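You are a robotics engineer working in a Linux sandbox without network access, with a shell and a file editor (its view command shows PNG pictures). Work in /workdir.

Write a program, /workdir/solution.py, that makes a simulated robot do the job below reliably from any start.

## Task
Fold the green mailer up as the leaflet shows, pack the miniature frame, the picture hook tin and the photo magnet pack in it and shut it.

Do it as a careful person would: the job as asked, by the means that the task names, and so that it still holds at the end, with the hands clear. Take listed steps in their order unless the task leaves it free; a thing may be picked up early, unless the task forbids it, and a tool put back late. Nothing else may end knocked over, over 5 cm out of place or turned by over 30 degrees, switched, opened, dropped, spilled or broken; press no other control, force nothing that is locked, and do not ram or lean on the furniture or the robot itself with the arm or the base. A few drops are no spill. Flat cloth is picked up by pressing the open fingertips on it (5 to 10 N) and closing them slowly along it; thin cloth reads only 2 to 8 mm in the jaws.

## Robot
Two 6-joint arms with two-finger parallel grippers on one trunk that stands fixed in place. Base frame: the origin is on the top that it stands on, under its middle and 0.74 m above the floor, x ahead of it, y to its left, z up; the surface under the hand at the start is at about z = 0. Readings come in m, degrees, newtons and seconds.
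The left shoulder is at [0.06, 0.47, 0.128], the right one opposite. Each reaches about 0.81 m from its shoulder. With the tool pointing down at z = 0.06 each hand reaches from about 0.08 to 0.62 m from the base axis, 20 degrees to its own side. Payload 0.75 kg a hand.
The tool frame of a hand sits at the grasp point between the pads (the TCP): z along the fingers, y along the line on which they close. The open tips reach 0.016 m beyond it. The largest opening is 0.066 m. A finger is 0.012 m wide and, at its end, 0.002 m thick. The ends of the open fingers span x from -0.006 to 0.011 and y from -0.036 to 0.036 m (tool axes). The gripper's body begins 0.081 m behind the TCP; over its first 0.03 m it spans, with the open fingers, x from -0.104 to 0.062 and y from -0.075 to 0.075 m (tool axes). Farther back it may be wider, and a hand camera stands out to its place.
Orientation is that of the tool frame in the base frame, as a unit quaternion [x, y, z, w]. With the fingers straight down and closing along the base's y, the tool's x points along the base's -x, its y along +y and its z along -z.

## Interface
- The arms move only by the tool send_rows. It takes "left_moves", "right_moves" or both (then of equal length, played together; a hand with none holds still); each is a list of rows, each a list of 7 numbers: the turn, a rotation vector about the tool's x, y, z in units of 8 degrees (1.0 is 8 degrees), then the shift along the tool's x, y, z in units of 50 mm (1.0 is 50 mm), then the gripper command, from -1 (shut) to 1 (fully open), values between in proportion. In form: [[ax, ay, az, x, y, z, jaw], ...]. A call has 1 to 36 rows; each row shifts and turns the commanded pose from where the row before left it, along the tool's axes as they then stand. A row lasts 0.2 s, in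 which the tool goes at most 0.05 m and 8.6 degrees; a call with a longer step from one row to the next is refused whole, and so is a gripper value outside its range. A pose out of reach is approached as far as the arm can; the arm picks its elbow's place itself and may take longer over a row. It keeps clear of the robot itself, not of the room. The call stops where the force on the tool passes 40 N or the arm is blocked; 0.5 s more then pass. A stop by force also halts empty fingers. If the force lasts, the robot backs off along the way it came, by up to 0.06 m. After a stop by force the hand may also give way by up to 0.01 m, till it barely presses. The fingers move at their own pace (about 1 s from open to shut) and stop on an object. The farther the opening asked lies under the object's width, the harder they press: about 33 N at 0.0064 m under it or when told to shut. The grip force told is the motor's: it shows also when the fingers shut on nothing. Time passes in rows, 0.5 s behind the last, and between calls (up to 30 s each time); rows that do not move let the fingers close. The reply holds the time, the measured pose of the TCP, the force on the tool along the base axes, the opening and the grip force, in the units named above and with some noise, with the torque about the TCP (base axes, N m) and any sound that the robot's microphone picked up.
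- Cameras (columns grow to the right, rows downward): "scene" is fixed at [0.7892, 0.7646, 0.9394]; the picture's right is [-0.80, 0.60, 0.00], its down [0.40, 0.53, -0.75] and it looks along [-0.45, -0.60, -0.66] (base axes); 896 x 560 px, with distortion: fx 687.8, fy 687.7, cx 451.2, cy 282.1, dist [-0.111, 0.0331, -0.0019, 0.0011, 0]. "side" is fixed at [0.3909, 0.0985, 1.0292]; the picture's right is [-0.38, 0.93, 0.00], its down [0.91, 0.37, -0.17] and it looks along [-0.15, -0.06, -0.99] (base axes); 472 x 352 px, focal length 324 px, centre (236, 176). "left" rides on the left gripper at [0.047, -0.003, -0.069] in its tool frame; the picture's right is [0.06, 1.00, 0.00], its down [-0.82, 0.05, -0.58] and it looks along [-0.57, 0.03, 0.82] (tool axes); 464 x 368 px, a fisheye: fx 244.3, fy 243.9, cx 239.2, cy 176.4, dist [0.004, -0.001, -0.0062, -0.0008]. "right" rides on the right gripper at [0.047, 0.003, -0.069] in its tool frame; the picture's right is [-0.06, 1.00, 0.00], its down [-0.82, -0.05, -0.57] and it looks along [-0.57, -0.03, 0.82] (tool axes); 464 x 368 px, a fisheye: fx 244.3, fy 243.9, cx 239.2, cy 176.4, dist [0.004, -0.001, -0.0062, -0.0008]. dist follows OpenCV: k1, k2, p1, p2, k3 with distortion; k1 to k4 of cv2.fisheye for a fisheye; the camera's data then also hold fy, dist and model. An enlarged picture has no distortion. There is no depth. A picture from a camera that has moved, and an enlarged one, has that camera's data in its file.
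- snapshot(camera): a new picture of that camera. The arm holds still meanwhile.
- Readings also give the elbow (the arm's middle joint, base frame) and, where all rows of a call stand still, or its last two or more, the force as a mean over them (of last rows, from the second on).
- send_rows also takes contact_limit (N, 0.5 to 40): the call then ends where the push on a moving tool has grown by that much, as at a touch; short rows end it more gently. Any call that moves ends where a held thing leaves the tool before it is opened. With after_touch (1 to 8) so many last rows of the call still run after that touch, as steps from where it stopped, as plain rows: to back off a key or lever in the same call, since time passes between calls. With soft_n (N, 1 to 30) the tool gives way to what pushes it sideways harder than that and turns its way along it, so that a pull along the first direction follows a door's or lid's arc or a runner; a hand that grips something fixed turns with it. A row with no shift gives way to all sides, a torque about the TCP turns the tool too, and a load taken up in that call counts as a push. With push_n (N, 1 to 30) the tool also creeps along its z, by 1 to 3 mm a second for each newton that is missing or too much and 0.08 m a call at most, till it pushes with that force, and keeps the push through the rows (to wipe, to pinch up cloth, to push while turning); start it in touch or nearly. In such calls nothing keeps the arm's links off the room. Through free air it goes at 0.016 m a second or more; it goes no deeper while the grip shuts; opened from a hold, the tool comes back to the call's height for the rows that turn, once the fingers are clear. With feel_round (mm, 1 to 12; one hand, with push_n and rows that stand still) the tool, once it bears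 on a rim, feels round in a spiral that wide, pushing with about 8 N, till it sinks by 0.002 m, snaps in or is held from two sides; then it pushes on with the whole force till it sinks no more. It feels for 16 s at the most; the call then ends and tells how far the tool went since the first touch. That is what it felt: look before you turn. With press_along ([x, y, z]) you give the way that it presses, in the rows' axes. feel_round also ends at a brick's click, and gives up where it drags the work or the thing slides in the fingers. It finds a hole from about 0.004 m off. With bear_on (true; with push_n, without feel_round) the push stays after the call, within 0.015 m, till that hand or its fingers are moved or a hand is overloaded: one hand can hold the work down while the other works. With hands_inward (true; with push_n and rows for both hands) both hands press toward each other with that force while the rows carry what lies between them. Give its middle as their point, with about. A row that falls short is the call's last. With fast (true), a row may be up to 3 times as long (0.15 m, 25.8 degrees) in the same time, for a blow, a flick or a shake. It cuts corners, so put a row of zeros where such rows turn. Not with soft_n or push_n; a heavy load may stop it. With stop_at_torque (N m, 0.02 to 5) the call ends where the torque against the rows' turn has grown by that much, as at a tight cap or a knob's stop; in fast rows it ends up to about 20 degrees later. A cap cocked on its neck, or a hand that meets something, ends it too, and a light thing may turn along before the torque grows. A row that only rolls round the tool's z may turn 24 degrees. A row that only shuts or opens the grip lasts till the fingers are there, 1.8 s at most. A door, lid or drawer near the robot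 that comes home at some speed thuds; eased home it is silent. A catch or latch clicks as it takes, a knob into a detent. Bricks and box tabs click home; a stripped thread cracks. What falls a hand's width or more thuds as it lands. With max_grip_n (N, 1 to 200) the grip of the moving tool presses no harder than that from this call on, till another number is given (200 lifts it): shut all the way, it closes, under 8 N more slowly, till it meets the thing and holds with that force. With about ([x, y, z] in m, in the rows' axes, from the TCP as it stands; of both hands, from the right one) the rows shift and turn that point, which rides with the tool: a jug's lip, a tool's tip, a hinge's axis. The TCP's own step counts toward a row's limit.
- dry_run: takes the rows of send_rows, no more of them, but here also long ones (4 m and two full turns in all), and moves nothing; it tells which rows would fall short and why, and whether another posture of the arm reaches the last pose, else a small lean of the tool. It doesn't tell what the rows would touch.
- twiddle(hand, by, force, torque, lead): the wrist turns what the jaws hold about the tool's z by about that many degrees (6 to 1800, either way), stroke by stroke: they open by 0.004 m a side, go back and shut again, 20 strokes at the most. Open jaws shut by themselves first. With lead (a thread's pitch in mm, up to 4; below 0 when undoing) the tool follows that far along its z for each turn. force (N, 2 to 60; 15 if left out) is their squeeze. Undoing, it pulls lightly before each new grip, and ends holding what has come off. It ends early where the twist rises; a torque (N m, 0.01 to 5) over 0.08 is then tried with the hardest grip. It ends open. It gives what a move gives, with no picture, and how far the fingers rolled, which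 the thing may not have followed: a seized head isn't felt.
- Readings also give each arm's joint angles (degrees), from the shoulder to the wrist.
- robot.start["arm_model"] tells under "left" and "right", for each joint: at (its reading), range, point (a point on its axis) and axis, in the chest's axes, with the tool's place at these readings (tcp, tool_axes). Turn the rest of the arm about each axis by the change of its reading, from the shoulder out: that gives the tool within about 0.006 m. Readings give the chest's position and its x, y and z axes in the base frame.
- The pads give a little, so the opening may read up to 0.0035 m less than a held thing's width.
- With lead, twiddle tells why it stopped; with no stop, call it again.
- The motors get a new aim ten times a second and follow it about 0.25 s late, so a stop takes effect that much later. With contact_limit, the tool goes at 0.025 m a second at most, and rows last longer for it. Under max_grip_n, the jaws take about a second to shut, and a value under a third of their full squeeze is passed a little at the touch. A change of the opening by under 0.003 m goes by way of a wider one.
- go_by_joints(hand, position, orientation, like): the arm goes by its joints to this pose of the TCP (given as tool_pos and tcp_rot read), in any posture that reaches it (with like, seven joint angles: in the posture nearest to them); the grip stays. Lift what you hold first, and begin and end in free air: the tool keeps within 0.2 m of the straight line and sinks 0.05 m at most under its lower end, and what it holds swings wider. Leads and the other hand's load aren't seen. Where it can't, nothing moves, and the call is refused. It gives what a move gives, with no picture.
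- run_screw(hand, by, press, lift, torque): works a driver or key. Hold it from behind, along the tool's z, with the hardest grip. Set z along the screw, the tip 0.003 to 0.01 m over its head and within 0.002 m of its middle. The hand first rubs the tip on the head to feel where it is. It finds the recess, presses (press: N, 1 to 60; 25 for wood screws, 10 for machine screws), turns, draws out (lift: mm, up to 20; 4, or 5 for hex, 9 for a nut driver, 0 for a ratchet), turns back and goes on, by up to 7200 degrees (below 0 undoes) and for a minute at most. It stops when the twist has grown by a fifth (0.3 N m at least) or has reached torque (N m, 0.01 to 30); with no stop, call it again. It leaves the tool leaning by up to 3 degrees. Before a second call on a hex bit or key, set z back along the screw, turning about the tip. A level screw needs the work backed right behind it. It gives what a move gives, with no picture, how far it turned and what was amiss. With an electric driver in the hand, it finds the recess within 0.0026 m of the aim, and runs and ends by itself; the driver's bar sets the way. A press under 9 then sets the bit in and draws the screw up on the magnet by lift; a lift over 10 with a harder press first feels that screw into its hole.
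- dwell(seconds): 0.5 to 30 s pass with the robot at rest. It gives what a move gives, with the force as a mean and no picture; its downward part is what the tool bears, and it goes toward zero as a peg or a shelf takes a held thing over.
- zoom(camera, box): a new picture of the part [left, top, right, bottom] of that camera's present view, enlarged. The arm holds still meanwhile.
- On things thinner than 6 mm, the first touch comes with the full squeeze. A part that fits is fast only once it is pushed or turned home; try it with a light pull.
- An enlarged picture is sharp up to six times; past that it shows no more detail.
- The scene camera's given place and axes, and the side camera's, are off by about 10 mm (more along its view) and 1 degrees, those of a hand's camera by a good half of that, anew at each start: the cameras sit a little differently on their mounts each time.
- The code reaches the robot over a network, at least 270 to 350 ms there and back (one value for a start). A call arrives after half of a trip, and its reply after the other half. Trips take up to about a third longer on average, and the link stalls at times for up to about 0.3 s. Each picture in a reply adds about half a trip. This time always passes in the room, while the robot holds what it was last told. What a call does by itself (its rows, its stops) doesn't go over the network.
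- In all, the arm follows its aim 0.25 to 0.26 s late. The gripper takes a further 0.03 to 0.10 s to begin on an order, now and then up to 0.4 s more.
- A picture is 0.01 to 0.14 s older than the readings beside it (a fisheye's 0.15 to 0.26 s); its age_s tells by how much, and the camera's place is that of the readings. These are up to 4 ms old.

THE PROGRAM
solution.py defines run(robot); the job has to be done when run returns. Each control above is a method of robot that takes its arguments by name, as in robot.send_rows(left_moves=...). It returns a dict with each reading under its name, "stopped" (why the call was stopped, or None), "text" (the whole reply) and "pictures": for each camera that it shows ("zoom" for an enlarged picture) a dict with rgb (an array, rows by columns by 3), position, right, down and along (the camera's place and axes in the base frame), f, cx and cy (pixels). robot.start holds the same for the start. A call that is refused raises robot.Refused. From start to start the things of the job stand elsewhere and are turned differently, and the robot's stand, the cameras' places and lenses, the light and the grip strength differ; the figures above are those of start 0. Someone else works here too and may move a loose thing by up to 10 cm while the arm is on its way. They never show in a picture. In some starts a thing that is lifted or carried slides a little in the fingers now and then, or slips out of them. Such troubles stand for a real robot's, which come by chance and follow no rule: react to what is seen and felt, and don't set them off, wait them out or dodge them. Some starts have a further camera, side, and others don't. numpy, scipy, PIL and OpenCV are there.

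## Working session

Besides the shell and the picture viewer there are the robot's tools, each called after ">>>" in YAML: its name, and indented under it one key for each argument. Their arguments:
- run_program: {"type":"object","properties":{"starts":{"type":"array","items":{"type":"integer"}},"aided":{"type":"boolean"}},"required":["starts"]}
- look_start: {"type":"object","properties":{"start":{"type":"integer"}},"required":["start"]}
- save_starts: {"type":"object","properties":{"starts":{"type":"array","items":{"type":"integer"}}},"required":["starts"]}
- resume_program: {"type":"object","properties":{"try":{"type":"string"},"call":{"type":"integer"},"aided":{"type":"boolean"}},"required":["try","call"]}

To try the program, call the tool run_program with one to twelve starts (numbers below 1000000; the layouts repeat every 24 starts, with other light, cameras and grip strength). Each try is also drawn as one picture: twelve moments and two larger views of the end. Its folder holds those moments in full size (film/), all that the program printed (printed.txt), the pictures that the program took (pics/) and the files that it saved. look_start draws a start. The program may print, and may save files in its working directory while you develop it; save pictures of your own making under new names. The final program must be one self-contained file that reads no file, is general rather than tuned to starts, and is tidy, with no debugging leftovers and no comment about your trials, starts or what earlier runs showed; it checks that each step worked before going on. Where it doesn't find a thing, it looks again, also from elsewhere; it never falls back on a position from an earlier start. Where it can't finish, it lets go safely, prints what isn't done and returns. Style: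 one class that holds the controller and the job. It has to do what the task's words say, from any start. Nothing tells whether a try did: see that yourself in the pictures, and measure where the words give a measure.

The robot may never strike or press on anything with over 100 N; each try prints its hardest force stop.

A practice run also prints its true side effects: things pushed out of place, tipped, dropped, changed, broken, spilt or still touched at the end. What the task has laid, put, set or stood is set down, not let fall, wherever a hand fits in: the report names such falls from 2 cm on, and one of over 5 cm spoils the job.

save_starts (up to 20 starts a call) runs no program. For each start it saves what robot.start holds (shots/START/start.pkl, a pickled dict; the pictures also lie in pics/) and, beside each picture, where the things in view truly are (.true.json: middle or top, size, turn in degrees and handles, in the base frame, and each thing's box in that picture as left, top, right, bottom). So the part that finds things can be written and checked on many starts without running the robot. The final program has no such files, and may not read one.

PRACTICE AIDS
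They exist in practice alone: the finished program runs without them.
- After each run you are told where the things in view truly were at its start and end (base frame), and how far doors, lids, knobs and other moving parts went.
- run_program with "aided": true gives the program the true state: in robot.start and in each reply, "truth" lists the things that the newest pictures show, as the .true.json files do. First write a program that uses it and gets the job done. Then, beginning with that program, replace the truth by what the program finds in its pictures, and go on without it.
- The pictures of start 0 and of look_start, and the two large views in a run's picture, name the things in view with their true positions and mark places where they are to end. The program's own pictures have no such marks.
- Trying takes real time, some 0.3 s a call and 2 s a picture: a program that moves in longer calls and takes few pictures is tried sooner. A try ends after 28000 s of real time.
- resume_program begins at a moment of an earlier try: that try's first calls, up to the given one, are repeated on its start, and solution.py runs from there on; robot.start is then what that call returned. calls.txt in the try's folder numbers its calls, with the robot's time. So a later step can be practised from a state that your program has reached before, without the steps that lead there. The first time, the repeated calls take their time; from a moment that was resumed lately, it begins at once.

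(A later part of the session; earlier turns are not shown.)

```bash
cd /workdir; for s in 2 4 7; do echo "--- $s"; awk '/== 2/,/== 3/' runs/069_start$s/log.txt | cut -c1-190 | head -60; done
```

```text
--- 2
== 2 creasing an ear
L116 slide:867 slr 396/16 err [ 4.4 -2.4 -0.6] sd 0.3 slack [1.2, 0.7]  
 m117 slide:874 L[12,81,121] e[2,-1,1] F[2,-5,-3] w0 | R[-1,-112,120] e[-1,-2,0] F[6,4,1] w0 
L120 slide:875 slr 508/5 err [ 4.6 -3.  -0.7] sd 0.3 slack [1.2, 0.8]  
 m121 slide:876 L[10,84,14] e[0,2,-2] F[0,0,3] w0 | R[0,-112,18] e[0,-2,2] F[1,0,4] w0 
 m122 slide:877 L[10,85,6] e[0,3,2] F[-3,6,18] w0 | R[-1,-113,5] e[-1,-3,1] F[-4,-6,28] w0 
L125 slide:879 slr 256/24 err [ 4.3 -2.7 -0.7] sd 0.3 slack [1.4, 1.0]  
  STOP slide:889 stopped in row 3 (right hand): the force on the tool passed its limit at 40 N (the readings are from after the
 m126 slide:889 L[18,82,6] e[0,0,0] F[7,-10,2] w0 | R[15,-111,6] e[0,0,0] F[6,4,1] w0 F=44 box[282,-128,2]
L129 slide:879 slr 279/30 err [ 4.3 -3.  -0.1] sd 0.3 slack [1.5, 0.9]  
 m130 slide:889 L[17,78,6] e[-10,1,0] F[-8,12,15] w0 | R[12,-114,5] e[-13,3,-1] F[-14,-6,21] w0 box[290,-130,4]
L133 slide:879 slr 280/27 err [ 4.3 -3.  -0.4] sd 0.3 slack [1.5, 1.1]  
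 m134 slide:889 L[20,78,6] e[-12,2,0] F[-9,12,16] w0 | R[13,-115,6] e[-12,3,0] F[-14,-4,21] w0 box[299,-132,5]
L137 slide:879 slr 281/30 err [ 4.  -3.4 -1.1] sd 0.3 slack [1.5, 1.2]  box[300,-132,6]
 m138 slide:891 L[4,81,121] e[-8,1,-5] F[2,-3,-3] w0 | R[-8,-110,123] e[-9,2,-3] F[1,1,-4] w0 
L141 slide:893 slr 554/11 err [ 4.5 -3.1 -1. ] sd 0.3 slack [1.7, 1.1]  
 m142 crease_back_ear:1004 L[-60,159,131] e[0,-1,1] F[3,-10,0] w66 | R[-84,-20,132] e[1,0,2] F[-5,-5,-2] w0 
 m143 press_down:822 R[-94,-21,49] e[1,-1,-1] F[1,0,4] w0 
 m144 press_down:823 R[-94,-20,14] e[1,0,0] F[2,0,3] w0 
 m145 press_down:824 R[-93,-22,6] e[2,-2,2] F[-1,0,24] w0 
 m146 prise:938 L[-97,122,35] e[0,1,0] F[0,0,3] w66 
L149 prise:940 slr 417/4 err [ 4.3 -3.2 -1. ] sd 0.3 slack [1.4, 0.8]  
 m150 push_in:926 L[-94,118,13] e[3,3,-2] F[-1,6,2] w66 
 m151 push_in:927 L[-94,117,7] e[3,2,1] F[1,-1,14] w66 
 m152 push_in:929 L[-95,111,8] e[2,0,0] F[0,15,7] w66 
 m153 prise:944 L[-96,116,10] e[1,4,-13] F[0,3,-2] w66 
 m154 push_in:926 L[-96,119,20] e[1,2,-1] F[0,0,2] w66 
 m155 push_in:927 L[-96,120,14] e[1,3,1] F[-1,3,17] w66 
 m156 push_in:929 L[-95,113,15] e[2,0,0] F[-1,11,6] w66 
 m157 prise:946 L[-91,96,34] e[6,15,-19] F[0,13,1] w66 be+=31 box[304,-139,6]
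L160 prise:950 slr 437/11 err [ 4.8 -2.5 -0.9] sd 0.3 slack [8.5, 0.8] be+:46(48) be+=48
 m161 crease_back_ear:1008 L[-94,122,54] e[3,1,-2] F[3,-9,-2] w60 be+=39
 m162 rise:829 L[-94,122,108] e[3,1,-2] F[0,-2,-5] w60 
 m163 rise:829 R[-97,-12,108] e[1,2,-2] F[1,0,-5] w0 
L166 crease_back_ear:1013 slr 521/4 err [ 4.8 -3.6 -0.9] sd 0.3 slack [0.6, 1.3] be+:39(39) 
MARK 3 166 t 252 cpu 13 real 19:48
== 3 the back wall
--- 4
== 2 creasing an ear
L116 slide:867 slr 471/10 err [-4.3 -0.5  0.3] sd 0.3 slack [1.4, 0.8]  
 m117 slide:874 L[11,83,122] e[1,1,2] F[3,-4,-3] w0 | R[0,-113,118] e[0,-3,-2] F[6,5,1] w0 
L120 slide:875 slr 558/5 err [-4.1 -0.2  0.3] sd 0.3 slack [1.4, 2.6]  
 m121 slide:876 L[10,84,15] e[0,2,-1] F[-1,-1,4] w0 | R[1,-109,18] e[1,1,2] F[1,2,4] w0 
 m122 slide:877 L[11,86,6] e[1,4,2] F[-3,5,22] w0 | R[-3,-113,4] e[-3,-3,0] F[-3,-3,24] w0 
L125 slide:879 slr 354/10 err [-4.4 -0.4  0.3] sd 0.3 slack [1.4, 1.5]  
  STOP slide:889 stopped in row 3 (right hand): the force on the tool passed its limit at 40 N (the readings are from after the
 m126 slide:889 L[14,84,7] e[0,0,0] F[6,-8,4] w0 | R[2,-110,5] e[0,0,0] F[3,2,3] w0 box[286,-139,-1]
L129 slide:879 slr 351/12 err [-4.5  0.3 -0.2] sd 0.3 slack [1.6, 1.4]  
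 m130 slide:889 L[20,91,6] e[-7,1,-1] F[-9,6,13] w0 | R[26,-104,5] e[-9,1,0] F[-14,-6,19] w0 box[302,-134,4]
L133 slide:879 slr 359/13 err [-4.3  0.1 -0. ] sd 0.3 slack [1.5, 1.4]  
 m134 slide:891 L[7,88,123] e[-5,2,-4] F[1,-1,-4] w0 | R[-4,-109,125] e[-4,0,0] F[0,0,-5] w0 box[303,-133,4]
L137 slide:893 slr 564/9 err [-4.9 -0.3  0.1] sd 0.3 slack [2.2, 2.0]  
 m138 crease_back_ear:1004 L[-58,159,128] e[2,-1,-2] F[4,-11,1] w66 | R[-83,-23,126] e[2,-3,-4] F[-5,-6,-2] w0 
 m139 press_down:822 R[-95,-21,51] e[0,-1,1] F[2,0,2] w0 
 m140 press_down:823 R[-96,-19,12] e[-1,1,-2] F[2,1,4] w0 
 m141 press_down:824 R[-95,-21,6] e[0,-1,2] F[-2,0,25] w0 
 m142 prise:938 L[-98,122,38] e[-1,1,3] F[1,-2,3] w66 
L145 prise:940 slr 454/16 err [-5.2 -0.5  0.1] sd 0.3 slack [1.0, 1.5]  
 m146 push_in:926 L[-95,117,12] e[2,2,-2] F[0,2,3] w66 
 m147 push_in:927 L[-95,117,8] e[2,2,2] F[-1,7,12] w66 
 m148 push_in:929 L[-95,112,8] e[2,1,0] F[-1,18,7] w66 
 m149 prise:944 L[-95,115,11] e[2,4,-13] F[-1,5,-2] w66 
 m150 push_in:926 L[-92,116,17] e[5,-1,-4] F[1,-4,2] w66 
 m151 push_in:927 L[-93,117,15] e[4,0,1] F[-1,2,17] w66 
 m152 push_in:929 L[-92,114,15] e[5,1,0] F[-1,18,11] w66 
 m153 prise:946 L[-89,106,23] e[8,26,-30] F[-4,36,0] w66 be+=9 box[307,-139,4]
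L156 prise:950 slr 444/12 err [-5.2  0.1  0.2] sd 0.3 slack [0.9, 1.8] be+:9(10) box[307,-140,4]
 m157 prise:953 L[-95,117,39] e[2,-2,-2] F[-3,10,0] w66 be+=14
L160 prise:940 slr 434/14 err [-5.2  0.1  0.2] sd 0.3 slack [1.0, 1.5] be+:14(14) 
FAILED RuntimeError('a flap stayed half way up') ['crease_back_ear:1006', 'prise:942']
--- 7
== 2 creasing an ear
L116 slide:867 slr 445/16 err [-3.3  3.3  0.5] sd 0.4 slack [1.5, 0.4]  
 m117 slide:874 L[12,81,122] e[2,-1,2] F[3,-3,-4] w0 | R[-1,-111,117] e[-1,-1,-3] F[5,6,1] w0 
L120 slide:875 slr 480/8 err [-3.2  3.6  0.5] sd 0.4 slack [1.2, 1.7]  
 m121 slide:876 L[12,81,15] e[2,-1,-1] F[1,-1,3] w0 | R[-1,-110,18] e[-1,0,2] F[0,2,3] w0 
 m122 slide:877 L[11,84,5] e[1,2,1] F[2,-2,18] w0 | R[-2,-112,6] e[-2,-2,2] F[-6,-6,34] w0 
L125 slide:879 slr 307/16 err [-3.3  3.5  0.5] sd 0.4 slack [0.6, 0.8]  
  STOP slide:889 stopped in row 3 (right hand): the force on the tool passed its limit at 40 N (the readings are from after the
 m126 slide:889 L[13,84,6] e[0,0,0] F[4,-7,4] w0 | R[3,-110,7] e[0,0,0] F[2,1,3] w1 box[280,-142,-1]
L129 slide:879 slr 304/22 err [-3.3  3.4  0.1] sd 0.4 slack [0.5, 1.0]  
 m130 slide:889 L[24,89,5] e[-8,0,-1] F[-8,6,14] w0 | R[32,-105,7] e[-9,1,0] F[-14,-6,19] w0 box[300,-138,4]
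L133 slide:879 slr 317/22 err [-3.3  3.6 -0.2] sd 0.4 slack [0.8, 0.9]  
 m134 slide:889 L[17,83,5] e[-9,0,-1] F[-9,9,14] w0 | R[14,-111,7] e[-7,1,0] F[-15,-4,19] w0 box[308,-139,5]
L137 slide:879 slr 318/20 err [-3.2  4.  -0.1] sd 0.4 slack [0.9, 1.0]  
 m138 slide:891 L[9,84,122] e[-2,0,-4] F[1,-2,-4] w0 | R[-1,-107,126] e[-5,3,-1] F[0,-1,-5] w0 box[308,-138,5]
L141 slide:893 slr 513/9 err [-2.8  3.5 -0. ] sd 0.4 slack [1.2, 1.6]  
 m142 crease_back_ear:1004 L[-63,160,128] e[-3,0,-2] F[4,-10,1] w66 | R[-85,-18,130] e[0,2,0] F[-6,-6,-3] w0 
 m143 press_down:822 R[-92,-22,48] e[3,-2,-2] F[1,1,3] w0 
 m144 press_down:823 R[-96,-22,14] e[-1,-2,0] F[1,1,3] w0 
 m145 press_down:824 R[-95,-24,6] e[0,-4,2] F[-2,-3,26] w0 
 m146 prise:938 L[-97,123,36] e[0,2,0] F[-1,-1,3] w66 
L149 prise:940 slr 369/15 err [-3.3  3.1 -0. ] sd 0.4 slack [0.4, 0.6]  
 m150 push_in:926 L[-92,117,11] e[5,2,-3] F[-2,8,1] w66 
 m151 push_in:927 L[-92,117,7] e[5,1,1] F[2,-3,13] w66 
 m152 push_in:929 L[-94,111,7] e[3,0,1] F[-2,18,3] w66 
 m153 prise:944 L[-95,117,8] e[2,6,-15] F[0,1,-4] w66 
 m154 push_in:926 L[-93,118,19] e[4,2,-2] F[1,-4,3] w66 
 m155 push_in:927 L[-93,119,14] e[4,2,1] F[1,3,14] w66 
 m156 push_in:929 L[-93,113,14] e[4,0,0] F[-1,15,6] w66 
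 m157 prise:946 L[-88,102,28] e[9,22,-24] F[-4,34,3] w66 be+=14 box[314,-147,5]
L160 prise:950 slr 389/17 err [-3.8  3.9 -0.1] sd 0.4 slack [0.7, 0.9] be+:15(16) box[314,-148,5]
 m161 prise:953 L[-94,118,42] e[3,-1,2] F[-1,9,0] w66 be+=13
L164 prise:940 slr 380/16 err [-3.7  3.5 -0.1] sd 0.4 slack [0.5, 0.9] be+:13(13) 
FAILED RuntimeError('a flap stayed half way up') ['crease_back_ear:1006', 'prise:942']
```

```bash
cd /workdir; grep -n "def prise" -A48 dev/job.py | head -90; grep -n "def ear0" -A25 dev/job.py; grep -n "def ears" -A45 dev/job.py | head -90
```

```text
44:def prise(s,h,H,az,roll,name,L,tries=6,path=None):
45-    "lift the free edge L from hinge point H to 60 deg; returns table height as read"
46-    out=rz(az)[:,0]; off=np.array([0,33*np.cos(np.radians(roll)),0]); H=np.array([*H,0.]); D=0; zt=2
47-    P=lambda x,z,t,n=0,d=0: s.pose(H+(L+x)*out+[0,0,z],tool(t,az,roll),66,off,-n*out-[0,0,d])
48-    tip=lambda: s.M(s.here(h).p+s.here(h).R@off/1000)-H-L*out
49-    def push(t,N):
50-        nonlocal D,zt
51-        s.sync(); s.move(**{h:[P(5,18,t),P(4,10,t)]}); touch(s,3,**{h:P(4,zt-1,t)}); x0,zt=tip()@out,tip()[2]; a=ang(s,name); f0=s.r[h+"_force"][2]
52-        r=s.move(**{h:[P(x0,zt,t,0,D),P(0,zt,t,2,D),P(0,zt,t,N,D),P(0,zt,t,N,D)]},v=.02,raw=True); s.sync(); x,z=tip()@out,tip()[2]-zt
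53-        log(f'   t{t} D{D} a{a} x0 {x0:.1f} z {zt:.1f} f0 {f0:.0f} x {x:.1f} dz {z:.1f} f{ri(rz(-s.yaw)@s.r[h+"_force"])}')
54-        if z>1.6: D+=3
55-        elif x>3 and x0-x<3:
56-            D-=3; s.move(**{h:[P(0,zt,t,N,D)]*2},raw=True); log(f'      again x {tip()@out:.1f} dz {tip()[2]-zt:.1f} f{ri(rz(-s.yaw)@s.r[h+"_force"])}')
57-        return zt
58-    s.fly(**{h:[P(10,z,10) for z in(110,30)]})
59-    for i in range(tries):
60-        zt=push(8,5); s.move(**{h:P(0,zt+16,8)},v=.1,raw=True)
61-        zt=push(20,4.5)
62-        s.move(**{h:[P(x-L,zt+z,t,n) for x,z,t,n in path or[(r*np.cos(np.radians(a)),r*np.sin(np.radians(a)),t,n) for a,r,t,n in((13,L,20,4),(28,L-2,23,3),(42,L-7,26,2.5),(60,L-14,27,2))]]},v=.1,raw=True)
63-        if ang(s,name) is None: s.look('prise',h)
64-        s.show('prise')
65-        if ang(s,name)>(15 if path else 40): return zt
66-        s.fly(**{h:P(8,35,10)})
67-    raise RuntimeError('prise failed')
68-def scoop(s,h,H,az,roll,name,L):
69-    out=rz(az)[:,0]; off=np.array([0,33*np.cos(np.radians(roll)),0]); H=np.array([*H,0.])
70-    P=lambda x,z,t,n=0,d=0: s.pose(H+(L+x)*out+[0,0,z],tool(t,az,roll),66,off,-n*out-[0,0,d])
71-    s.move(**{h:[P(14,60,20),P(12,-10,22)]}); s.move(**{h:[P(-3,-10,22,2),P(-4,-10,22,3)]},v=.04,hold=1); s.show('under')
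72-    s.move(**{h:[P(r*np.cos(np.radians(a))-L,r*np.sin(np.radians(a)),t,n) for a,r,t,n in((4,L-5,22,3),(15,L-6,22,3),(28,L-7,23,3),(42,L-10,26,2.5),(60,L-14,27,2))]},v=.08); s.show('scoop')
73-    return 0
74-def earpose(s,th,e,be=0,f=0,lead=0,jaw=0,v=16,r=48,lift=0):
75-    R,o,_=panels({'back':th,'bear+':e})['bear+']; G=ry(lead)@R@rz(be)@tool(90,90,180)
76-    return s.pose(R@[-56.5-r,90+v,1.5]+o-G[:,2]*lift,G,jaw,F=(0,0,-f))
77-def flap(s,H,az,roll,width,zt=0):
78-    out=rz(az)[:,0]; sg=np.cos(np.radians(roll)); H=np.array([*H,1.5])
79-    return lambda th,r,t,j,k=0: s.pose(arc(H,out,r,th)+arc((0,0,0),out,-2,th+90)+[0,0,zt],tool(t,az,roll),j,(0,sg*j/2,0),arc((0,0,0),out,k*(0.42*th+7)*width*0.0135/r,th+90))
80-def ear0(s):
81-    for h in HANDS: s.settle(h)
82-    s.sync(); go(s,left=s.pose((-60,160,130),tool(15,90,0),66),right=s.pose((-85,-20,130),tool(24,-20,-90),0))
83-    if abs(s.O[0]-0.305)>0.015: drag(s,(0.305,-0.135),z=50,right=((-80,-20),tool(24,-20,-90)))
84-    brace(s,'right',(-95,-20),tool(24,-20,-90)); s.show('held')
85-    zt=prise(s,'left',(-97,90),90,0,'bear+',53.8); f=flap(s,(-97,90),90,0,66,zt)
86-    s.move(left=sweep(f,[(60,40,27,66,1),(88,40,25,60,1),(35,40,25,60,0)],15)+[f(35,70,25,60)]); away(s,'left',110); away(s,'right',110); s.mark('eared')
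87-def wallF(th,r,w):
88-    M=0.0025*(0.42*th+7)+np.interp(th,[130,140,150,165],[0,.25,.75,1.1]); a=np.radians(min(th+22,180))
89-    return M/r*1000*np.array([-w*np.sin(a),0,np.cos(a)])
90-def creep(s,h,name,p,th,goal,other=None):
91-    for i in range(10):
92-        s.call('dwell',seconds=2); f=s.r[h+'_force'][2]; log(f'   creep cmd {th} a {ang(s,name)} f {f:.0f} tip {s.M(s.here(h).p).round(1)}')
80:def ear0(s):
81-    for h in HANDS: s.settle(h)
82-    s.sync(); go(s,left=s.pose((-60,160,130),tool(15,90,0),66),right=s.pose((-85,-20,130),tool(24,-20,-90),0))
83-    if abs(s.O[0]-0.305)>0.015: drag(s,(0.305,-0.135),z=50,right=((-80,-20),tool(24,-20,-90)))
84-    brace(s,'right',(-95,-20),tool(24,-20,-90)); s.show('held')
85-    zt=prise(s,'left',(-97,90),90,0,'bear+',53.8); f=flap(s,(-97,90),90,0,66,zt)
86-    s.move(left=sweep(f,[(60,40,27,66,1),(88,40,25,60,1),(35,40,25,60,0)],15)+[f(35,70,25,60)]); away(s,'left',110); away(s,'right',110); s.mark('eared')
87-def wallF(th,r,w):
88-    M=0.0025*(0.42*th+7)+np.interp(th,[130,140,150,165],[0,.25,.75,1.1]); a=np.radians(min(th+22,180))
89-    return M/r*1000*np.array([-w*np.sin(a),0,np.cos(a)])
90-def creep(s,h,name,p,th,goal,other=None):
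91-    for i in range(10):
92-        s.call('dwell',seconds=2); f=s.r[h+'_force'][2]; log(f'   creep cmd {th} a {ang(s,name)} f {f:.0f} tip {s.M(s.here(h).p).round(1)}')
93-        if (ang(s,name) or 0)>=goal: break
94-        if f<24: th+=min(4,(27-f)/2.5); s.move(**{h:[p(th)]},v=.04)
95-    return th
96-def back(s):
97-    Rh=tool(12,-90,-90)
98-    s.sync(); go(s,left=s.pose((-60,300,220),tool(25,65,0),30),right=s.pose((10,-200,110),Rh,0)); branch(s,'left',s.pose((-60,280,200),tool(30,60,180),30),-1)
99-    brace(s,'right',(10,-190),Rh,n=6); s.sync()
100-    s.fly(left=[earpose(s,0,48,-12,jaw=36,lift=100),earpose(s,0,46,-12,jaw=36,lift=50)]); s.sync()
101-    s.move(left=[earpose(s,0,48,-12,jaw=30,lift=25),earpose(s,0,52,-12,jaw=16)],v=.08)
102-    s.move(left=[earpose(s,0,52,-12)],hold=3); s.show('pinch')
103-    O,yaw=s.O,s.yaw
104-    def f(th,*a,**k): s.O,s.yaw=O,yaw; return earpose(s,th,*a,r=np.interp(th,[45,128],[48,43]),**k)
105-    T=[(0,52,-12,0,0),(45,35,8,1.5,14),(88,5,22,2,10),(128,-20,22,4,5),(150,-38,17,3,0)]
148:def ears(s,g):
149-    h,o=HANDS[g<0],HANDS[g>0]; R=tool(25,-g*65,0 if g<0 else 180); s.sync()
150-    if not s.brace:
151-        go(s,**{o:s.pose((10,-g*60,140),R,0)}); brace(s,o,(5,-g*25),R,via=60)
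152-    branch(s,h,s.pose((70,200*g,150),tool(55,90*g,90),66),-1)
153-    ear(s,g,1); ear(s,g,-1); s.move(**{h:s.pose((0,230*g,170),tool(40,90*g,90),66)}); s.look('ears',at=(0,60*g,40),size=160); s.show('ears')
154-    branch(s,h,s.pose((0,230*g,150),tool(10,90*g,90-90*g),66),1); s.mark('ears'+'+-'[g<0])
155-def chain(phi,d,k=.51,top=90):
156-    "point d along the inner wall when it points phi above the outward level"
157-    a=min(top,k*phi); b=(a+phi)/2; e=lambda t:np.array([np.cos(np.radians(t)),np.sin(np.radians(t))])
158-    return np.array([93.2,1.5])+71.1*e(a)+6.9*e(b)+d*e(phi)
159-def side(s,g):
160-    h=HANDS[g<0]; roll=90-90*g; sg=g; n='+-'[g<0]
161-    def Q(y,z,t,jaw,finger,F=(0,0)): return s.pose((14,g*y,z),tool(t,90*g,roll),jaw,(0,finger*sg*jaw/2,0),(0,g*F[0],F[1]))
162-    if g>0: prise(s,h,(8,93.2*g),90*g,roll,'outer'+n,149.3,path=[(*(chain(a,d)-[93.2,0]),t,k) for a,d,t,k in((12,71,20,4),(26,69,23,3),(45,63,26,2),(70,56,27,1))])
163-    else:
164-        s.sync(); s.fly(**{h:[Q(252,110,20,66,1),Q(252,30,30,66,1),Q(252,9,30,66,1)]}); B=s.brace; o,p,R,j,N=B; O,yaw=s.O,s.yaw
165-        T=rot(rz(s.yaw)[:,0],10*g); c=s.W((0,-95*g,0)); s.move(**{o:Pose(c+T@(p-c),T@R,0,(0,0,-2))},w=12,raw=True); s.look('tipped',at=(0,100*g,20),size=240); s.show('tipped'); s.O,s.yaw=O,yaw
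166-        s.move(**{h:Q(232,9,30,66,1)},v=.06); s.move(**{h:[Q(*chain(14,64),30,66,1),Q(*chain(26,64),30,66,1)],o:[Pose(c+T@(p-c),T@R,0,(0,0,-2)),Pose(p,R,0,(0,0,-N))]},v=.08,w=12,raw=True); s.brace=B; s.show('under')
167-        s.move(**{h:[Q(*chain(a,d),27,66,1) for a,d in((45,60),(70,56))]},v=.1)
168-    s.move(**{h:[Q(*chain(a,50),27,66,1) for a in range(85,135,15)]},v=.1); s.look('raised',at=(0,100*g,60),size=160); s.show('raised')
169-    s.fly(**{h:[Q(*chain(a,50),27,66,1) for a in(100,70)]+[Q(200,130,27,66,1),Q(225,140,27,66,-1)]}); s.look('rest',at=(0,100*g,60),size=160); s.show('rest')
170-    C=lambda a,d,t: Q(*(chain(a,d,.7,84)+[3*np.sin(np.radians(a)),-3*np.cos(np.radians(a))]),t,66,-1)
171-    s.move(**{h:[Q(220,80,30,66,-1)]+[C(a,56,30) for a in range(45,140,15)]},v=.1); s.show('135')
172-    s.move(**{h:[C(150,56,28),C(165,55,25),C(180,54,22)]},v=.05); s.look('over',at=(0,80*g,60),size=160); s.show('180')
173-    s.move(**{h:[C(195,54,19),C(210,54,16)]},v=.04); s.show('210')
174-    insist(s,h,[Q(97,z,t,j,1,(0,-2)) for z,t,j in((28,12,52),(20,10,44),(17,8,36),(17,6,30))],v=.03); s.show('down')
175-    s.move(**{h:[Q(97,17,4,26,1,(0,-1))]}); insist(s,h,[Q(90,17,2,0,0)],hold=6); s.shown={}; s.show('shut')
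176-    for j,z,f in((7,11,10),(8,8,10),(9,5,10),(10,5,12)):
177-        r=s.move(**{h:[Q(90,z,2,j,0,(0,-f))]},hold=5); s.shown={}; s.show('press')
178-        if 'click' in r['text']: break
179-    z=s.M(s.here(h).p)[2]; s.move(**{h:[Q(90,z,-3,9,0,(0,-3))]},raw=True); insist(s,h,[Q(90,z,-3,0,0,(0,-3))],hold=2,raw=True); s.shown={}; s.show('clicked'); s.mark('side'+n)
180-def insist(s,h,path,**k):
181-    for i in range(3):
182-        r=s.move(**{h:path},**k)
183-        if 'held thing' not in (r['stopped'] or ''): return r
184-        path=path[-1:]
185-def carry(s,h,goal):
186-    s.sync(); at=np.array([*s.O[:2],s.yaw]); A=s.here(h); L=s.M(A.p)/1000
187-    s.move(**{h:[Pose(rz(c[2])@L+[*c[:2],0],rz(c[2]-s.yaw)@A.R,0,(0,0,-3)) for c in np.linspace(at,goal,4)[1:]]},v=.1); s.show('slide')
188-    if MOCK: MOCK(goal)
189-    a=s.at[h]; s.brace=(h,a.p,a.R,0,7)
190-def unbrace(s):
191-    o=s.brace[0]; g=SIDE[o]; s.sync(); R=rz(-s.yaw)@s.at[o].R; p=s.M(s.at[o].p); j=26*(p[2]>20 or abs(p[1])>70)
192-    s.move(**{o:s.rel(o,(0,0,0),jaw=j,F=(0,0,0))},hold=2,raw=True); s.fly(**{o:[s.rel(o,(0,0,110-p[2])),s.pose((max(30,p[0]+20),g*220,150),R,j)]})
193-def pack(s):
```

```bash
cd /workdir; for s in 2 16 5; do echo "--- $s"; awk '/== 5/,0' runs/069_start$s/log.txt | cut -c1-210 | head -40; done; sed -n 128,148p dev/job.py
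```

```text
--- 2
== 5 the left ears
 m257 fold_ears:1146 R[10,-59,140] e[0,1,0] F[7,6,2] w0 
 m258 press_down:822 R[5,-26,59] e[0,-1,-1] F[1,0,4] w0 
 m259 press_down:823 R[5,-25,16] e[0,0,2] F[1,1,3] w0 F=92
  STOP press_down:824 stopped in row 3 (right hand): the force on the tool passed its limit at 40 N (the readings are from after the
 m260 press_down:824 R[11,-28,8] e[0,0,0] F[1,3,1] w0 F=85
L264 fold_ear:1122 slr 374/67 err [ 5.3 -3.3 -0.6] sd 0.4 slack [0.5, 0.5]  
 m265 fold_ear:1130 L[14,154,35] e[0,4,3] F[-4,4,2] w66 box[268,-114,-1]
 m266 fold_ear:1131 L[-19,124,29] e[1,-1,-1] F[5,-5,-5] w40 
 m267 fold_ear:1132 L[55,161,33] e[1,-1,-1] F[-4,4,1] w66 
 m268 fold_ear:1133 L[1,72,37] e[6,9,-7] F[-5,18,0] w66 o-=2 F=82 B=92 fe+=136 w+=5 box[267,-116,0] tilt1
 m269 fold_ear:1136 L[45,63,40] e[-4,0,-4] F[-6,8,1] w3 F=80 B=100 fe+=135 w+=24 box[278,-120,-4]
 m270 fold_ear:1138 L[-20,181,59] e[-1,1,-1] F[5,-6,-6] w66 F=82 B=80 fe+=75 w+=7
L273 fold_ear:1140 slr 327/31 err [ 4.3 -3.2 -0.6] sd 0.4 slack [1.7, 0.5] fe+:74(75) w+:0(7) 
L276 fold_ear:1122 slr 328/34 err [ 4.2 -3.1 -0.6] sd 0.4 slack [1.4, 0.5] w+:0(7) 
 m277 fold_ear:1130 L[-14,150,33] e[1,0,1] F[-4,3,3] w66 
 m278 fold_ear:1131 L[18,125,30] e[0,0,0] F[-6,4,3] w40 box[277,-120,-4]
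 m279 fold_ear:1132 L[-55,162,31] e[0,0,-3] F[5,-4,-8] w66 
 m280 fold_ear:1133 L[-6,59,46] e[-9,-4,2] F[-4,7,4] w66 F=80 B=96 fe+=116 be+=5 box[289,-128,-8]
 m281 fold_ear:1136 L[-49,65,46] e[1,2,2] F[3,-3,-6] w5 B=88 fe+=75 be+=1 box[285,-125,-6]
 m282 fold_ear:1138 L[19,180,62] e[0,0,2] F[5,-4,-6] w66 fe-=-36 o-=0 B=97 be+=5 box[288,-122,-9]
L285 fold_ear:1140 slr 251/134 err [ 5.3 -3.1 -0.2] sd 0.4 slack [1.4, 0.5] B:91(97) lid:-5(0) fe+:81(75) be+:29(5) w+:0(7) fe-:-29(-36) 
FAILED RuntimeError('the mailer was lost from sight') ['<lambda>:1409', 'fold_ears:1150', 'fold_ear:1140', 'look:564']
--- 16
== 5 the left ears
 m223 fold_ears:1146 R[9,-59,140] e[-1,1,0] F[7,6,0] w0 
 m224 press_down:822 R[7,-28,59] e[2,-3,-1] F[2,1,3] w0 
 m225 press_down:823 R[7,-25,15] e[2,0,1] F[1,2,4] w0 
 m226 press_down:824 R[13,-26,10] e[8,-1,6] F[3,0,21] w0 F=86
L230 fold_ear:1122 slr 374/54 err [-3.6 -4.1 -1. ] sd 0.4 slack [1.3, 1.0]  
 m231 fold_ear:1130 L[14,154,35] e[0,4,3] F[-4,5,2] w66 box[276,-116,0]
 m232 fold_ear:1131 L[-20,125,29] e[-1,0,-1] F[5,-7,-5] w39 
 m233 fold_ear:1132 L[56,163,34] e[2,1,0] F[-5,4,2] w66 
 m234 fold_ear:1133 L[-2,69,36] e[3,6,-8] F[-5,16,1] w66 o-=2 w+=7 B=95 box[273,-118,2] tilt2
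 m235 fold_ear:1136 L[40,61,37] e[-10,-2,-7] F[-9,10,0] w5 w+=29 F=80 B=102 lid=-2 box[275,-119,1]
 m236 fold_ear:1138 L[-22,179,59] e[-3,-1,-1] F[5,-6,-6] w66 o-=0 w+=12 fe+=-31 B=81 box[277,-120,0]
L239 fold_ear:1140 slr 374/47 err [-4.  -4.6 -1.3] sd 0.4 slack [1.3, 1.4] fe+:13(-31) w+:-0(12) 
L242 fold_ear:1122 slr 372/48 err [-4.  -4.6 -1.3] sd 0.4 slack [1.4, 1.2] fe+:13(-31) w+:-0(12) 
 m243 fold_ear:1130 L[-21,148,32] e[-5,-2,0] F[-4,5,3] w66 
 m244 fold_ear:1131 L[19,126,30] e[2,1,0] F[5,-4,-5] w40 box[276,-120,0]
 m245 fold_ear:1132 L[-53,164,30] e[4,2,-4] F[4,-5,-7] w66 
 m246 fold_ear:1133 L[-7,59,48] e[-9,-4,4] F[-4,5,4] w66 be+=5 B=97 box[286,-127,-5]
 m247 fold_ear:1136 L[-48,65,46] e[2,2,2] F[4,-5,-7] w4 be+=1 B=87 lid=0 box[283,-125,-3]
 m248 fold_ear:1138 L[20,181,62] e[1,1,2] F[5,-5,-6] w66 fe-=-35 be+=5 B=96 box[286,-122,-7]
L251 fold_ear:1140 slr 207/145 err [-3.2 -3.9 -1.1] sd 0.5 slack [1.9, 0.4] B:79(96) fe+:13(-31) be+:29(5) w+:-0(12) 
FAILED RuntimeError('the mailer was lost from sight') ['<lambda>:1409', 'fold_ears:1150', 'fold_ear:1140', 'look:564']
--- 5
== 5 the left ears
 m263 fold_ears:1146 R[10,-58,140] e[0,2,0] F[7,6,1] w0 
 m264 press_down:822 R[6,-26,60] e[1,-1,0] F[2,0,4] w0 
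 m265 press_down:823 R[5,-26,13] e[0,-1,-1] F[1,1,3] w0 F=92
 m266 press_down:824 R[14,-27,10] e[9,-2,6] F[2,-1,26] w0 F=86
L270 fold_ear:1122 slr 529/65 err [5.4 1.8 0.1] sd 0.4 slack [1.3, 1.2]  
 m271 fold_ear:1130 L[13,154,33] e[-1,4,1] F[-3,5,3] w66 box[274,-124,-1]
 m272 fold_ear:1131 L[-19,125,31] e[0,0,1] F[5,-7,-4] w40 
 m273 fold_ear:1132 L[54,163,36] e[0,1,2] F[-5,4,2] w66 
 m274 fold_ear:1133 L[0,71,34] e[5,8,-10] F[-6,18,0] w66 B=95 w+=7 box[272,-126,1] tilt1
  STOP fold_ear:1136 stopped in row 6 (right hand): the force on the tool passed its limit at 40 N (the readings are from after the
 m275 fold_ear:1136 L[18,61,36] e[0,0,0] F[3,-5,-1] w16 F=83 w+=19 box[272,-126,0]
 m276 fold_ear:1138 L[-19,180,57] e[0,0,-3] F[4,-6,-4] w66 B=87 w+=16 box[272,-127,0]
L279 fold_ear:1140 slr 399/80 err [5.8 1.7 0.6] sd 0.4 slack [1.0, 1.1] fe+:90(-37) w+:0(16) box[271,-127,0]
L282 fold_ear:1122 slr 403/86 err [5.8 1.7 0.6] sd 0.4 slack [1.2, 1.1] fe+:90(-37) w+:0(16) 
 m283 fold_ear:1130 L[-13,152,30] e[1,2,-2] F[-4,5,3] w66 
 m284 fold_ear:1131 L[16,125,29] e[-3,0,-1] F[3,-6,-6] w40 
 m285 fold_ear:1132 L[-55,164,31] e[-1,2,-3] F[4,-5,-5] w66 
 m286 fold_ear:1133 L[2,61,46] e[-2,-2,2] F[-3,7,4] w66 B=80 be+=143 box[278,-132,-2]
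 m287 fold_ear:1136 L[-38,65,46] e[11,2,2] F[7,-7,-7] w3 be+=155 box[277,-132,-2]
 m288 fold_ear:1138 L[21,178,62] e[2,-2,2] F[5,-6,-6] w66 be+=83
L291 fold_ear:1140 slr 375/108 err [5.2 1.6 0.1] sd 0.4 slack [0.6, 1.0] fe+:90(-37) be+:85(83) w+:0(16) 
FAILED RuntimeError('the mailer was lost from sight') ['<lambda>:1409', 'fold_ears:1150', 'fold_ear:1140', 'look:564']
    def f(th,r,t,j,k): g=flap(s,(56.5,Y),0,0,183)(th,r,t,j); g.F=rz(s.yaw)@wallF(th,r,1)*k; return g
    T=[(30,58,15,60,0),(60,56,20,60,1),(90,56,24,50,1),(120,58,24,40,1),(135,58,24,36,1),(147,60,24,34,1)]
    s.move(right=[f(30,90,12,60,0)]+sweep(f,T[:4]),v=.1); s.show('120')
    s.move(right=sweep(f,T[3:]),v=.05); creep(s,'right','front',lambda t:f(t,60,24,34,1),147,155); s.show('dwelt')
    s.move(right=sweep(f,[(152,60,24,34,.5),(140,56,24,36,.2),(85,55,24,50,0),(70,55,24,50,0),(70,90,12,50,0)],15)); away(s,'right',120); s.look('free',at=(0,0,60),size=220); s.show('free'); away(s,'left'); s.mark('front')
def ear(s,g,w):
    "g: side, w: +1 front, -1 back"
    h=HANDS[g<0]; name='fb'[w<0]+'ear'+'+-'[g<0]; s.sync(); lam=np.tan(np.radians(90-(ang(s,'front' if w>0 else 'back') or 75)))
    def P(u,v,z,jaw=66,k=0,l=1):
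        "pushing finger at u toward the middle, v outward from the ear's hinge"
        R=tool(55 if w>0 else np.interp(z,[30,44],[66,73]),90*g,90); n=np.array([-w*v,-g*u,0])/np.hypot(u,v)
        return s.pose((w*(56.5-u+l*lam*z),g*(90+v),z),R,jaw,(0,-np.sign(R[0,1])*w*jaw/2,0),k*n)
    s.fly(**{h:[P(30,130,100),P(12,90,40),P(12,60,32)]})
    s.move(**{h:[P(12,18,30),P(36,25,30),P(50,33,30,52),P(58,35,30,40)]},v=.08); s.show('unbent')
    s.fly(**{h:[P(45,45,30),P(40,72,34),P(-28,72,34)]})
    s.move(**{h:[P(-28,35,30),P(-5,35,30),P(10,32,30,66,.3),P(24,24,30,66,.6),P(33,12,32,66,.8),P(37,-2,36,66,1),P(36,-16,41,66,1),P(32,-27,44,66,1)]},v=.08); s.look(name,at=(56*w,90*g,40),size=130); s.show('swept '+name)
    s.move(**{h:[P(20,-27,44,40,0,.6),P(8,-27,44,16,0,.3),P(5,-27,44,4,0,0)]},v=.04,hold=2); s.show('squeezed')
    s.move(**{h:[P(23,-27,44,20,0,0),P(43,-27,44,40,0,0),P(43,-27,44,40,0,0),P(43,-3,44,40,0,0),P(43,45,44,40,0,0),P(43,90,60,66,0,0)]},v=.1); s.show('rest')
def leave(s,h):
    g=SIDE[h]; s.move(**{h:[s.rel(h,(0,0,25),F=(0,0,0)),s.pose((0,g*40,90),rz(-s.yaw)@s.at[h].R,0),s.pose((20,g*130,140),rz(-s.yaw)@s.at[h].R,0)]}); s.settle(h)
def ears(s,g):
```

```bash
cd /workdir; sed -n 193,300p dev/job.py; grep -n "def pose" -A6 dev/lib.py; sed -n 1,43p dev/job.py
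```

```text
def pack(s):
    a=s.at['right']; s.brace=('right',a.p,a.R,0,3)
    h='left'; unbrace(s); park(s,'right')
    for i,n in enumerate(('miniature frame','picture hook tin','photo magnet pack')):
      for k in range(3):
        s.call('snapshot',camera='scene')
        t=s.truth[n]; c=np.array(t['centre']); d=c-[.06,.47,0]; az=np.degrees(np.arctan2(d[1],d[0])); az+=(t['yaw']-az+90)%180-90
        G=lambda z,j,R=tool(12,az,-90): Pose([*c[:2],z/1000],R,j); B=lambda x,z,j: s.pose((x,0,z),tool(12,0,-90),j); held=lambda: s.r['left_gripper_width']>.04
        go(s,left=G(110,66)); s.fly(left=G(40,66)); s.move(left=G(10,66),v=.08); s.move(left=G(10,0),hold=2); s.shown={}; s.show('grip')
        s.fly(left=G(105,0)); s.sync()
        if held(): go(s,left=s.pose((20,140,105),tool(12,0,-90),0))
        if held(): s.fly(left=[B(15,100,0),B(-6,85,0)])
        if not held(): s.move(left=s.rel(h,(0,0,0),jaw=66)); continue
        z=8+16*i
        s.move(left=B(-7,z+8,0),v=.12); s.move(left=B(-7,z-1,0),v=.04,hold=1); s.show('set'); s.move(left=B(-7,z-1,66),hold=1); s.fly(left=[B(-5,90,66),B(20,125,66),s.pose((30,150,130),tool(12,0,-90),66)]); s.look(n,at=(0,0,30),size=150); log(s.truth[n]); break
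    s.fly(left=s.pose((30,230,170),tool(10,90,0),40)); s.mark('packed')
def clamp(s,h):
    g=SIDE[h]; s.sync(); P=lambda z,j,f=0: s.pose((56.5,45*g,z),tool(0,0,90-90*g),j,F=(0,0,-f))
    go(s,**{h:P(125,24)}); s.fly(**{h:P(90,24)}); s.move(**{h:P(38,24)},v=.1); insist(s,h,[P(38,0)],hold=3,raw=True); s.move(**{h:P(38,0,6)},raw=True)
    a=s.at[h]; s.brace=(h,a.p,a.R,0,6); s.shown={}; s.show('clamp')
def tuck(s):
    clamp(s,'right'); s.sync(); O,yaw=s.O,s.yaw
    def P(th,lead=0,jaw=0,y=58,psi=0):
        s.O,s.yaw=O,yaw; R,o,_=panels({'back':90,'lid':psi,'tuck':th})['tuck']
        return s.pose(R@[-236-20,y,1.5]+o,ry(lead)@R@tool(90,90,180),jaw)
    go(s,left=s.pose((0,200,200),tool(30,90,0),40)); branch(s,'left',P(0,0,40,130),-1)
    s.fly(left=P(0,0,40,100)); s.move(left=P(0,0,40),v=.1); insist(s,'left',[P(0)],hold=3); s.show('pinch')
    s.move(left=sweep(P,[(0,0),(60,8)])); s.show('60'); s.move(left=sweep(P,[(60,8),(114,22)])); s.look('twist',at=(-40,40,160),size=160); s.show('112')
    s.move(left=sweep(P,[(114,22),(60,0)])); s.move(left=P(60,0,40),hold=1); s.fly(left=P(60,0,40,170)); s.show('rest'); s.mark('tuck')
def wing(s,g):
    h=HANDS[g<0]; s.sync(); lam=np.tan(np.radians((ang(s,'lid') or 0)+(ang(s,'back') or 90)-90)); name='wing'+'+-'[g<0]
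    def P(u,v,jaw=66,l=1,z=130):
        R=tool(73,90*g,90); return s.pose((-56.5+u+l*lam*(z-72),g*(82+v),z),R,jaw,(0,np.sign(R[0,1])*jaw/2,0))
    if g<0: go(s,**{h:s.pose((0,200*g,170),tool(30,90*g,90-90*g),66)}); branch(s,h,P(30,130),-1)
    else: go(s,**{h:P(30,130)})
    s.fly(**{h:[P(30,90),P(30,60)]})
    s.move(**{h:[P(30,35),P(60,40),P(72,42,52),P(76,42,44)]},v=.08); s.show('unbent')
    s.fly(**{h:[P(60,55),P(50,85),P(-20,85)]})
    s.move(**{h:[P(-20,42),P(5,42),P(22,38),P(36,28),P(43,13),P(44,-3),P(39,-18),P(32,-30)]},v=.08); s.look(name,at=(-30,80*g,120),size=150); s.show('swept '+name)
    s.move(**{h:[P(20,-30,40,.6),P(8,-30,16,.3),P(4,-30,4,0)]},v=.04,hold=2); s.show('squeezed')
    s.move(**{h:[P(23,-30,24,0),P(45,-30,50,0),P(45,-30,54,0),P(45,-3,54,0),P(45,55,54,0),P(45,110,66,0)]},v=.1); s.look(name,at=(-30,80*g,120),size=150); s.show('rest')
    branch(s,h,s.pose((30,230*g,170),tool(10,90*g,90-90*g),66),1); s.mark(name)
def ridge(s,psi,th,dt,dl=None,gap=0,side=20,Y=-15):
    e=lambda a:np.array([np.sin(np.radians(a)),0,np.cos(np.radians(a))]); c=np.array([-56.5,Y,72.3])+108.7*e(psi)
    f=c+dt*e(psi+th)-1.5*e(psi+th+90); co=np.cos(np.radians(th))
    dl=min(dl or 99,-dt*co+np.sqrt((dt*co)**2+63**2-dt**2)); b=c-dl*e(psi)-(1.5+gap)*e(psi+90); j=np.linalg.norm(f-b); y=e(max(80,np.degrees(np.arctan2(*(f-b)[[0,2]])))); b=f-j*y
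    z=rot(y,side)@np.cross([0,1,0],y); return s.pose((f+b)/2,frame(z,y=-y),min(66,np.linalg.norm(f-b)))
def shut(s):
    h='right'; unbrace(s); Rb=tool(55,135,0); go(s,left=s.pose((-100,150,110),Rb,0)); s.fly(left=[s.pose((-90,10,62),Rb,0),s.pose((-72,-5,58),Rb,0)]); s.move(left=s.pose((-58,-10,58),Rb,0),v=.04); s.look('open',at=(-20,0,120),size=220); s.show('open'); p0,t0=(ang(s,'lid') or 0),ang(s,'tuck') or 57; O,yaw=s.O,s.yaw
    def P(*a,**k): s.O,s.yaw=O,yaw; return ridge(s,*a,**k)
    g=P(p0,t0,48); go(s,right=Pose(g.p-g.R[:,2]*.06,g.R,66)); s.fly(right=Pose(g.p-g.R[:,2]*.02,g.R,66))
    for T in([(p0,t0),(25,70),(40,82)],[(40,82),(46,95)],[(46,95),(48,108),(50,116)],[(50,116),(57,116)],[(57,116),(62,112)]):
        s.move(right=[P(*(np.array(T[i])*(1-u)+u*np.array(T[i+1])),48,45) for i in range(len(T)-1) for u in(.5,1)],v=.05,w=20); s.look(str(T[-1]),at=(10,0,100),size=160); s.shown={}; s.show(str(T[-1]))
    s.mark('entered'); s.sync()
    def L(psi,x,t,f=0):
        R=ry(t)@rx(20)@tool(0,0,180); return s.pose(np.array([-56.5,-15,72.3])+ry(psi)@[-1.5,0,x],R,66,(0,33,0),(0,0,-f))
    s.move(right=[L(64,64,15),L(70,64,5),L(78,64,0)],v=.05,w=20); s.look('78',at=(10,0,80),size=160); s.show('78')
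    s.move(right=[L(86,64,0),L(92,64,0,3)],v=.05,w=20,hold=2); s.look('92',at=(10,0,80),size=160); s.show('92')
    s.fly(right=[s.rel(h,(0,0,60),F=(0,0,0)),s.rel(h,(0,-150,90),F=(0,0,0))]); s.look('free',at=(10,0,80),size=160); s.show('free'); s.call('dwell',seconds=10); s.look('free',at=(10,0,80),size=160); s.show('free')
86:    def pose(s,p,R,jaw=0,off=(0,0,0),F=(0,0,0)):
87-        R=rz(s.yaw)@R; return Pose(s.W(p)-R@np.array(off)/1000,R,jaw,rz(s.yaw)@F)
88-    def rel(s,h,d,jaw=None,F=None):
89-        a=s.at[h]; return Pose(a.p+rz(s.yaw)@np.array(d)/1000,a.R,a.jaw if jaw is None else jaw,a.F if F is None else rz(s.yaw)@F)
90-    def aim(s,h,g):
91-        q=ik(h,g.p-g.R[:,2]*TIP,g.R,s.qd[h])
92-        if q is None or (q<LO).any() or (q>HI).any(): raise RuntimeError(f'{h} cannot reach {s.M(g.p).round()} {q}')
MOCK=None
def sweep(f,table,step=10):
    T=np.array(table,float); out=[f(*T[0])]
    for a,b in zip(T,T[1:]):
        n=max(1,int(np.ceil(abs(b[0]-a[0])/step))); out+=[f(*(a+(b-a)*i/n)) for i in range(1,n+1)]
    return out
def ang(s,n):
    for k,t in s.seen.items():
        if 'now' in t and short(k)==n: return t['now']
def up(s,h,z=150,v=0.18):
    a=s.at[h]; s.move(**{h:Pose([a.p[0],a.p[1],z/1000],a.R,a.jaw)},v=v)
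def via(s,h,g):
    "poses to g: the tip goes straight, the wrist turns as its joints would"
    a=s.at[h]; q0=s.qd[h]; q=ik(h,g.p-g.R[:,2]*TIP,g.R)
    if q0[4]<0: q=(q*[1,1,1,1,-1,1]+[0,0,0,180,0,180]+180)%360-180
    n=int(abs(q-q0).max()/25)+1
    return [Pose(a.p+(g.p-a.p)*t,fk(h,q0+(q-q0)*t)[1],g.jaw) for t in np.arange(1,n+1)/n]
def go(s,**goals):
    P={h:via(s,h,g) for h,g in goals.items()}; s.fly(**P,v=.22,w=42)
def park(s,h,z=0.2):
    s.move(**{h:Pose([0.30,0.27*SIDE[h],z],frame((0,0,-1),x=(-1,0,0)),66)},v=.24,w=42)
def wtool(s,*a): return rz(-s.yaw)@tool(*a)
def drag(s,goal,n=8,z=120,**spots):
    s.sync(); spots=spots or dict(left=((10,82),wtool(s,20,95,0)),right=((0,-110),wtool(s,10,-95,180)))
    at=lambda z:{h:s.pose((*p,z),R,0) for h,(p,R) in spots.items()}; go(s,**at(z)); s.fly(**at(16)); touch(s,n,**at(4)); goal=np.array(goal,float)
    for i in range(5):
        s.sync(); at=np.array([*s.O[:2],s.yaw])
        if len(spots)<2: goal=np.r_[goal[:2],s.yaw]
        if (abs(at-goal)<[.008,.008,3.5]).all(): break
        A=dict(s.at); L={h:s.M(A[h].p)/1000 for h in spots}; C=[at+(goal-at)*t*[1.05,1.05,1.25] for t in np.linspace(0,1,int(abs(goal-at)[2]/10)+2)]
        P=lambda h,c,f=(0,0): Pose(rz(c[2])@L[h]+[*c[:2],0],A[h].R,0,[*f,-n])
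        s.move(**{h:[P(h,c,.15*n*unit((P(h,c).p-P(h,b).p)[:2]+1e-6)) for b,c in zip(C,C[1:])] for h in spots},v=.09); s.show('slide')
        if MOCK: MOCK(goal)
    s.fly(**{h:[Pose(s.here(h).p+[0,0,d/1000],s.at[h].R,0) for d in(4,30,z)] for h in spots}); s.show('slide')
def branch(s,h,g,sign):
    q=ik(h,g.p-g.R[:,2]*TIP,g.R)
    if sign<0: q=(q*[1,1,1,1,-1,1]+[0,0,0,180,0,180]+180)%360-180
    p,R=fk(h,q-s.dq[h]); s.call('go_by_joints',hand=h,position=p.tolist(),orientation=Ro.from_matrix(R).as_quat().tolist(),like=np.insert(q,2,0).tolist()); s.resync(h); log('branch',ri(q),ri(s.q(h)))
def brace(s,h,p,R,jaw=0,n=10,via=50):
    s.fly(**{h:s.pose((*p,via),R,jaw)}); s.move(**{h:s.pose((*p,14),R,jaw)}); touch(s,**{h:s.pose((*p,4),R,jaw)})
    a=s.at[h]; s.brace=(h,a.p,a.R,jaw,n)
def away(s,h,z=130):
    s.move(**{h:[s.rel(h,(0,0,25),F=(0,0,0)),Pose([*s.at[h].p[:2],z/1000],s.at[h].R,s.at[h].jaw)]}); s.settle(h)
```

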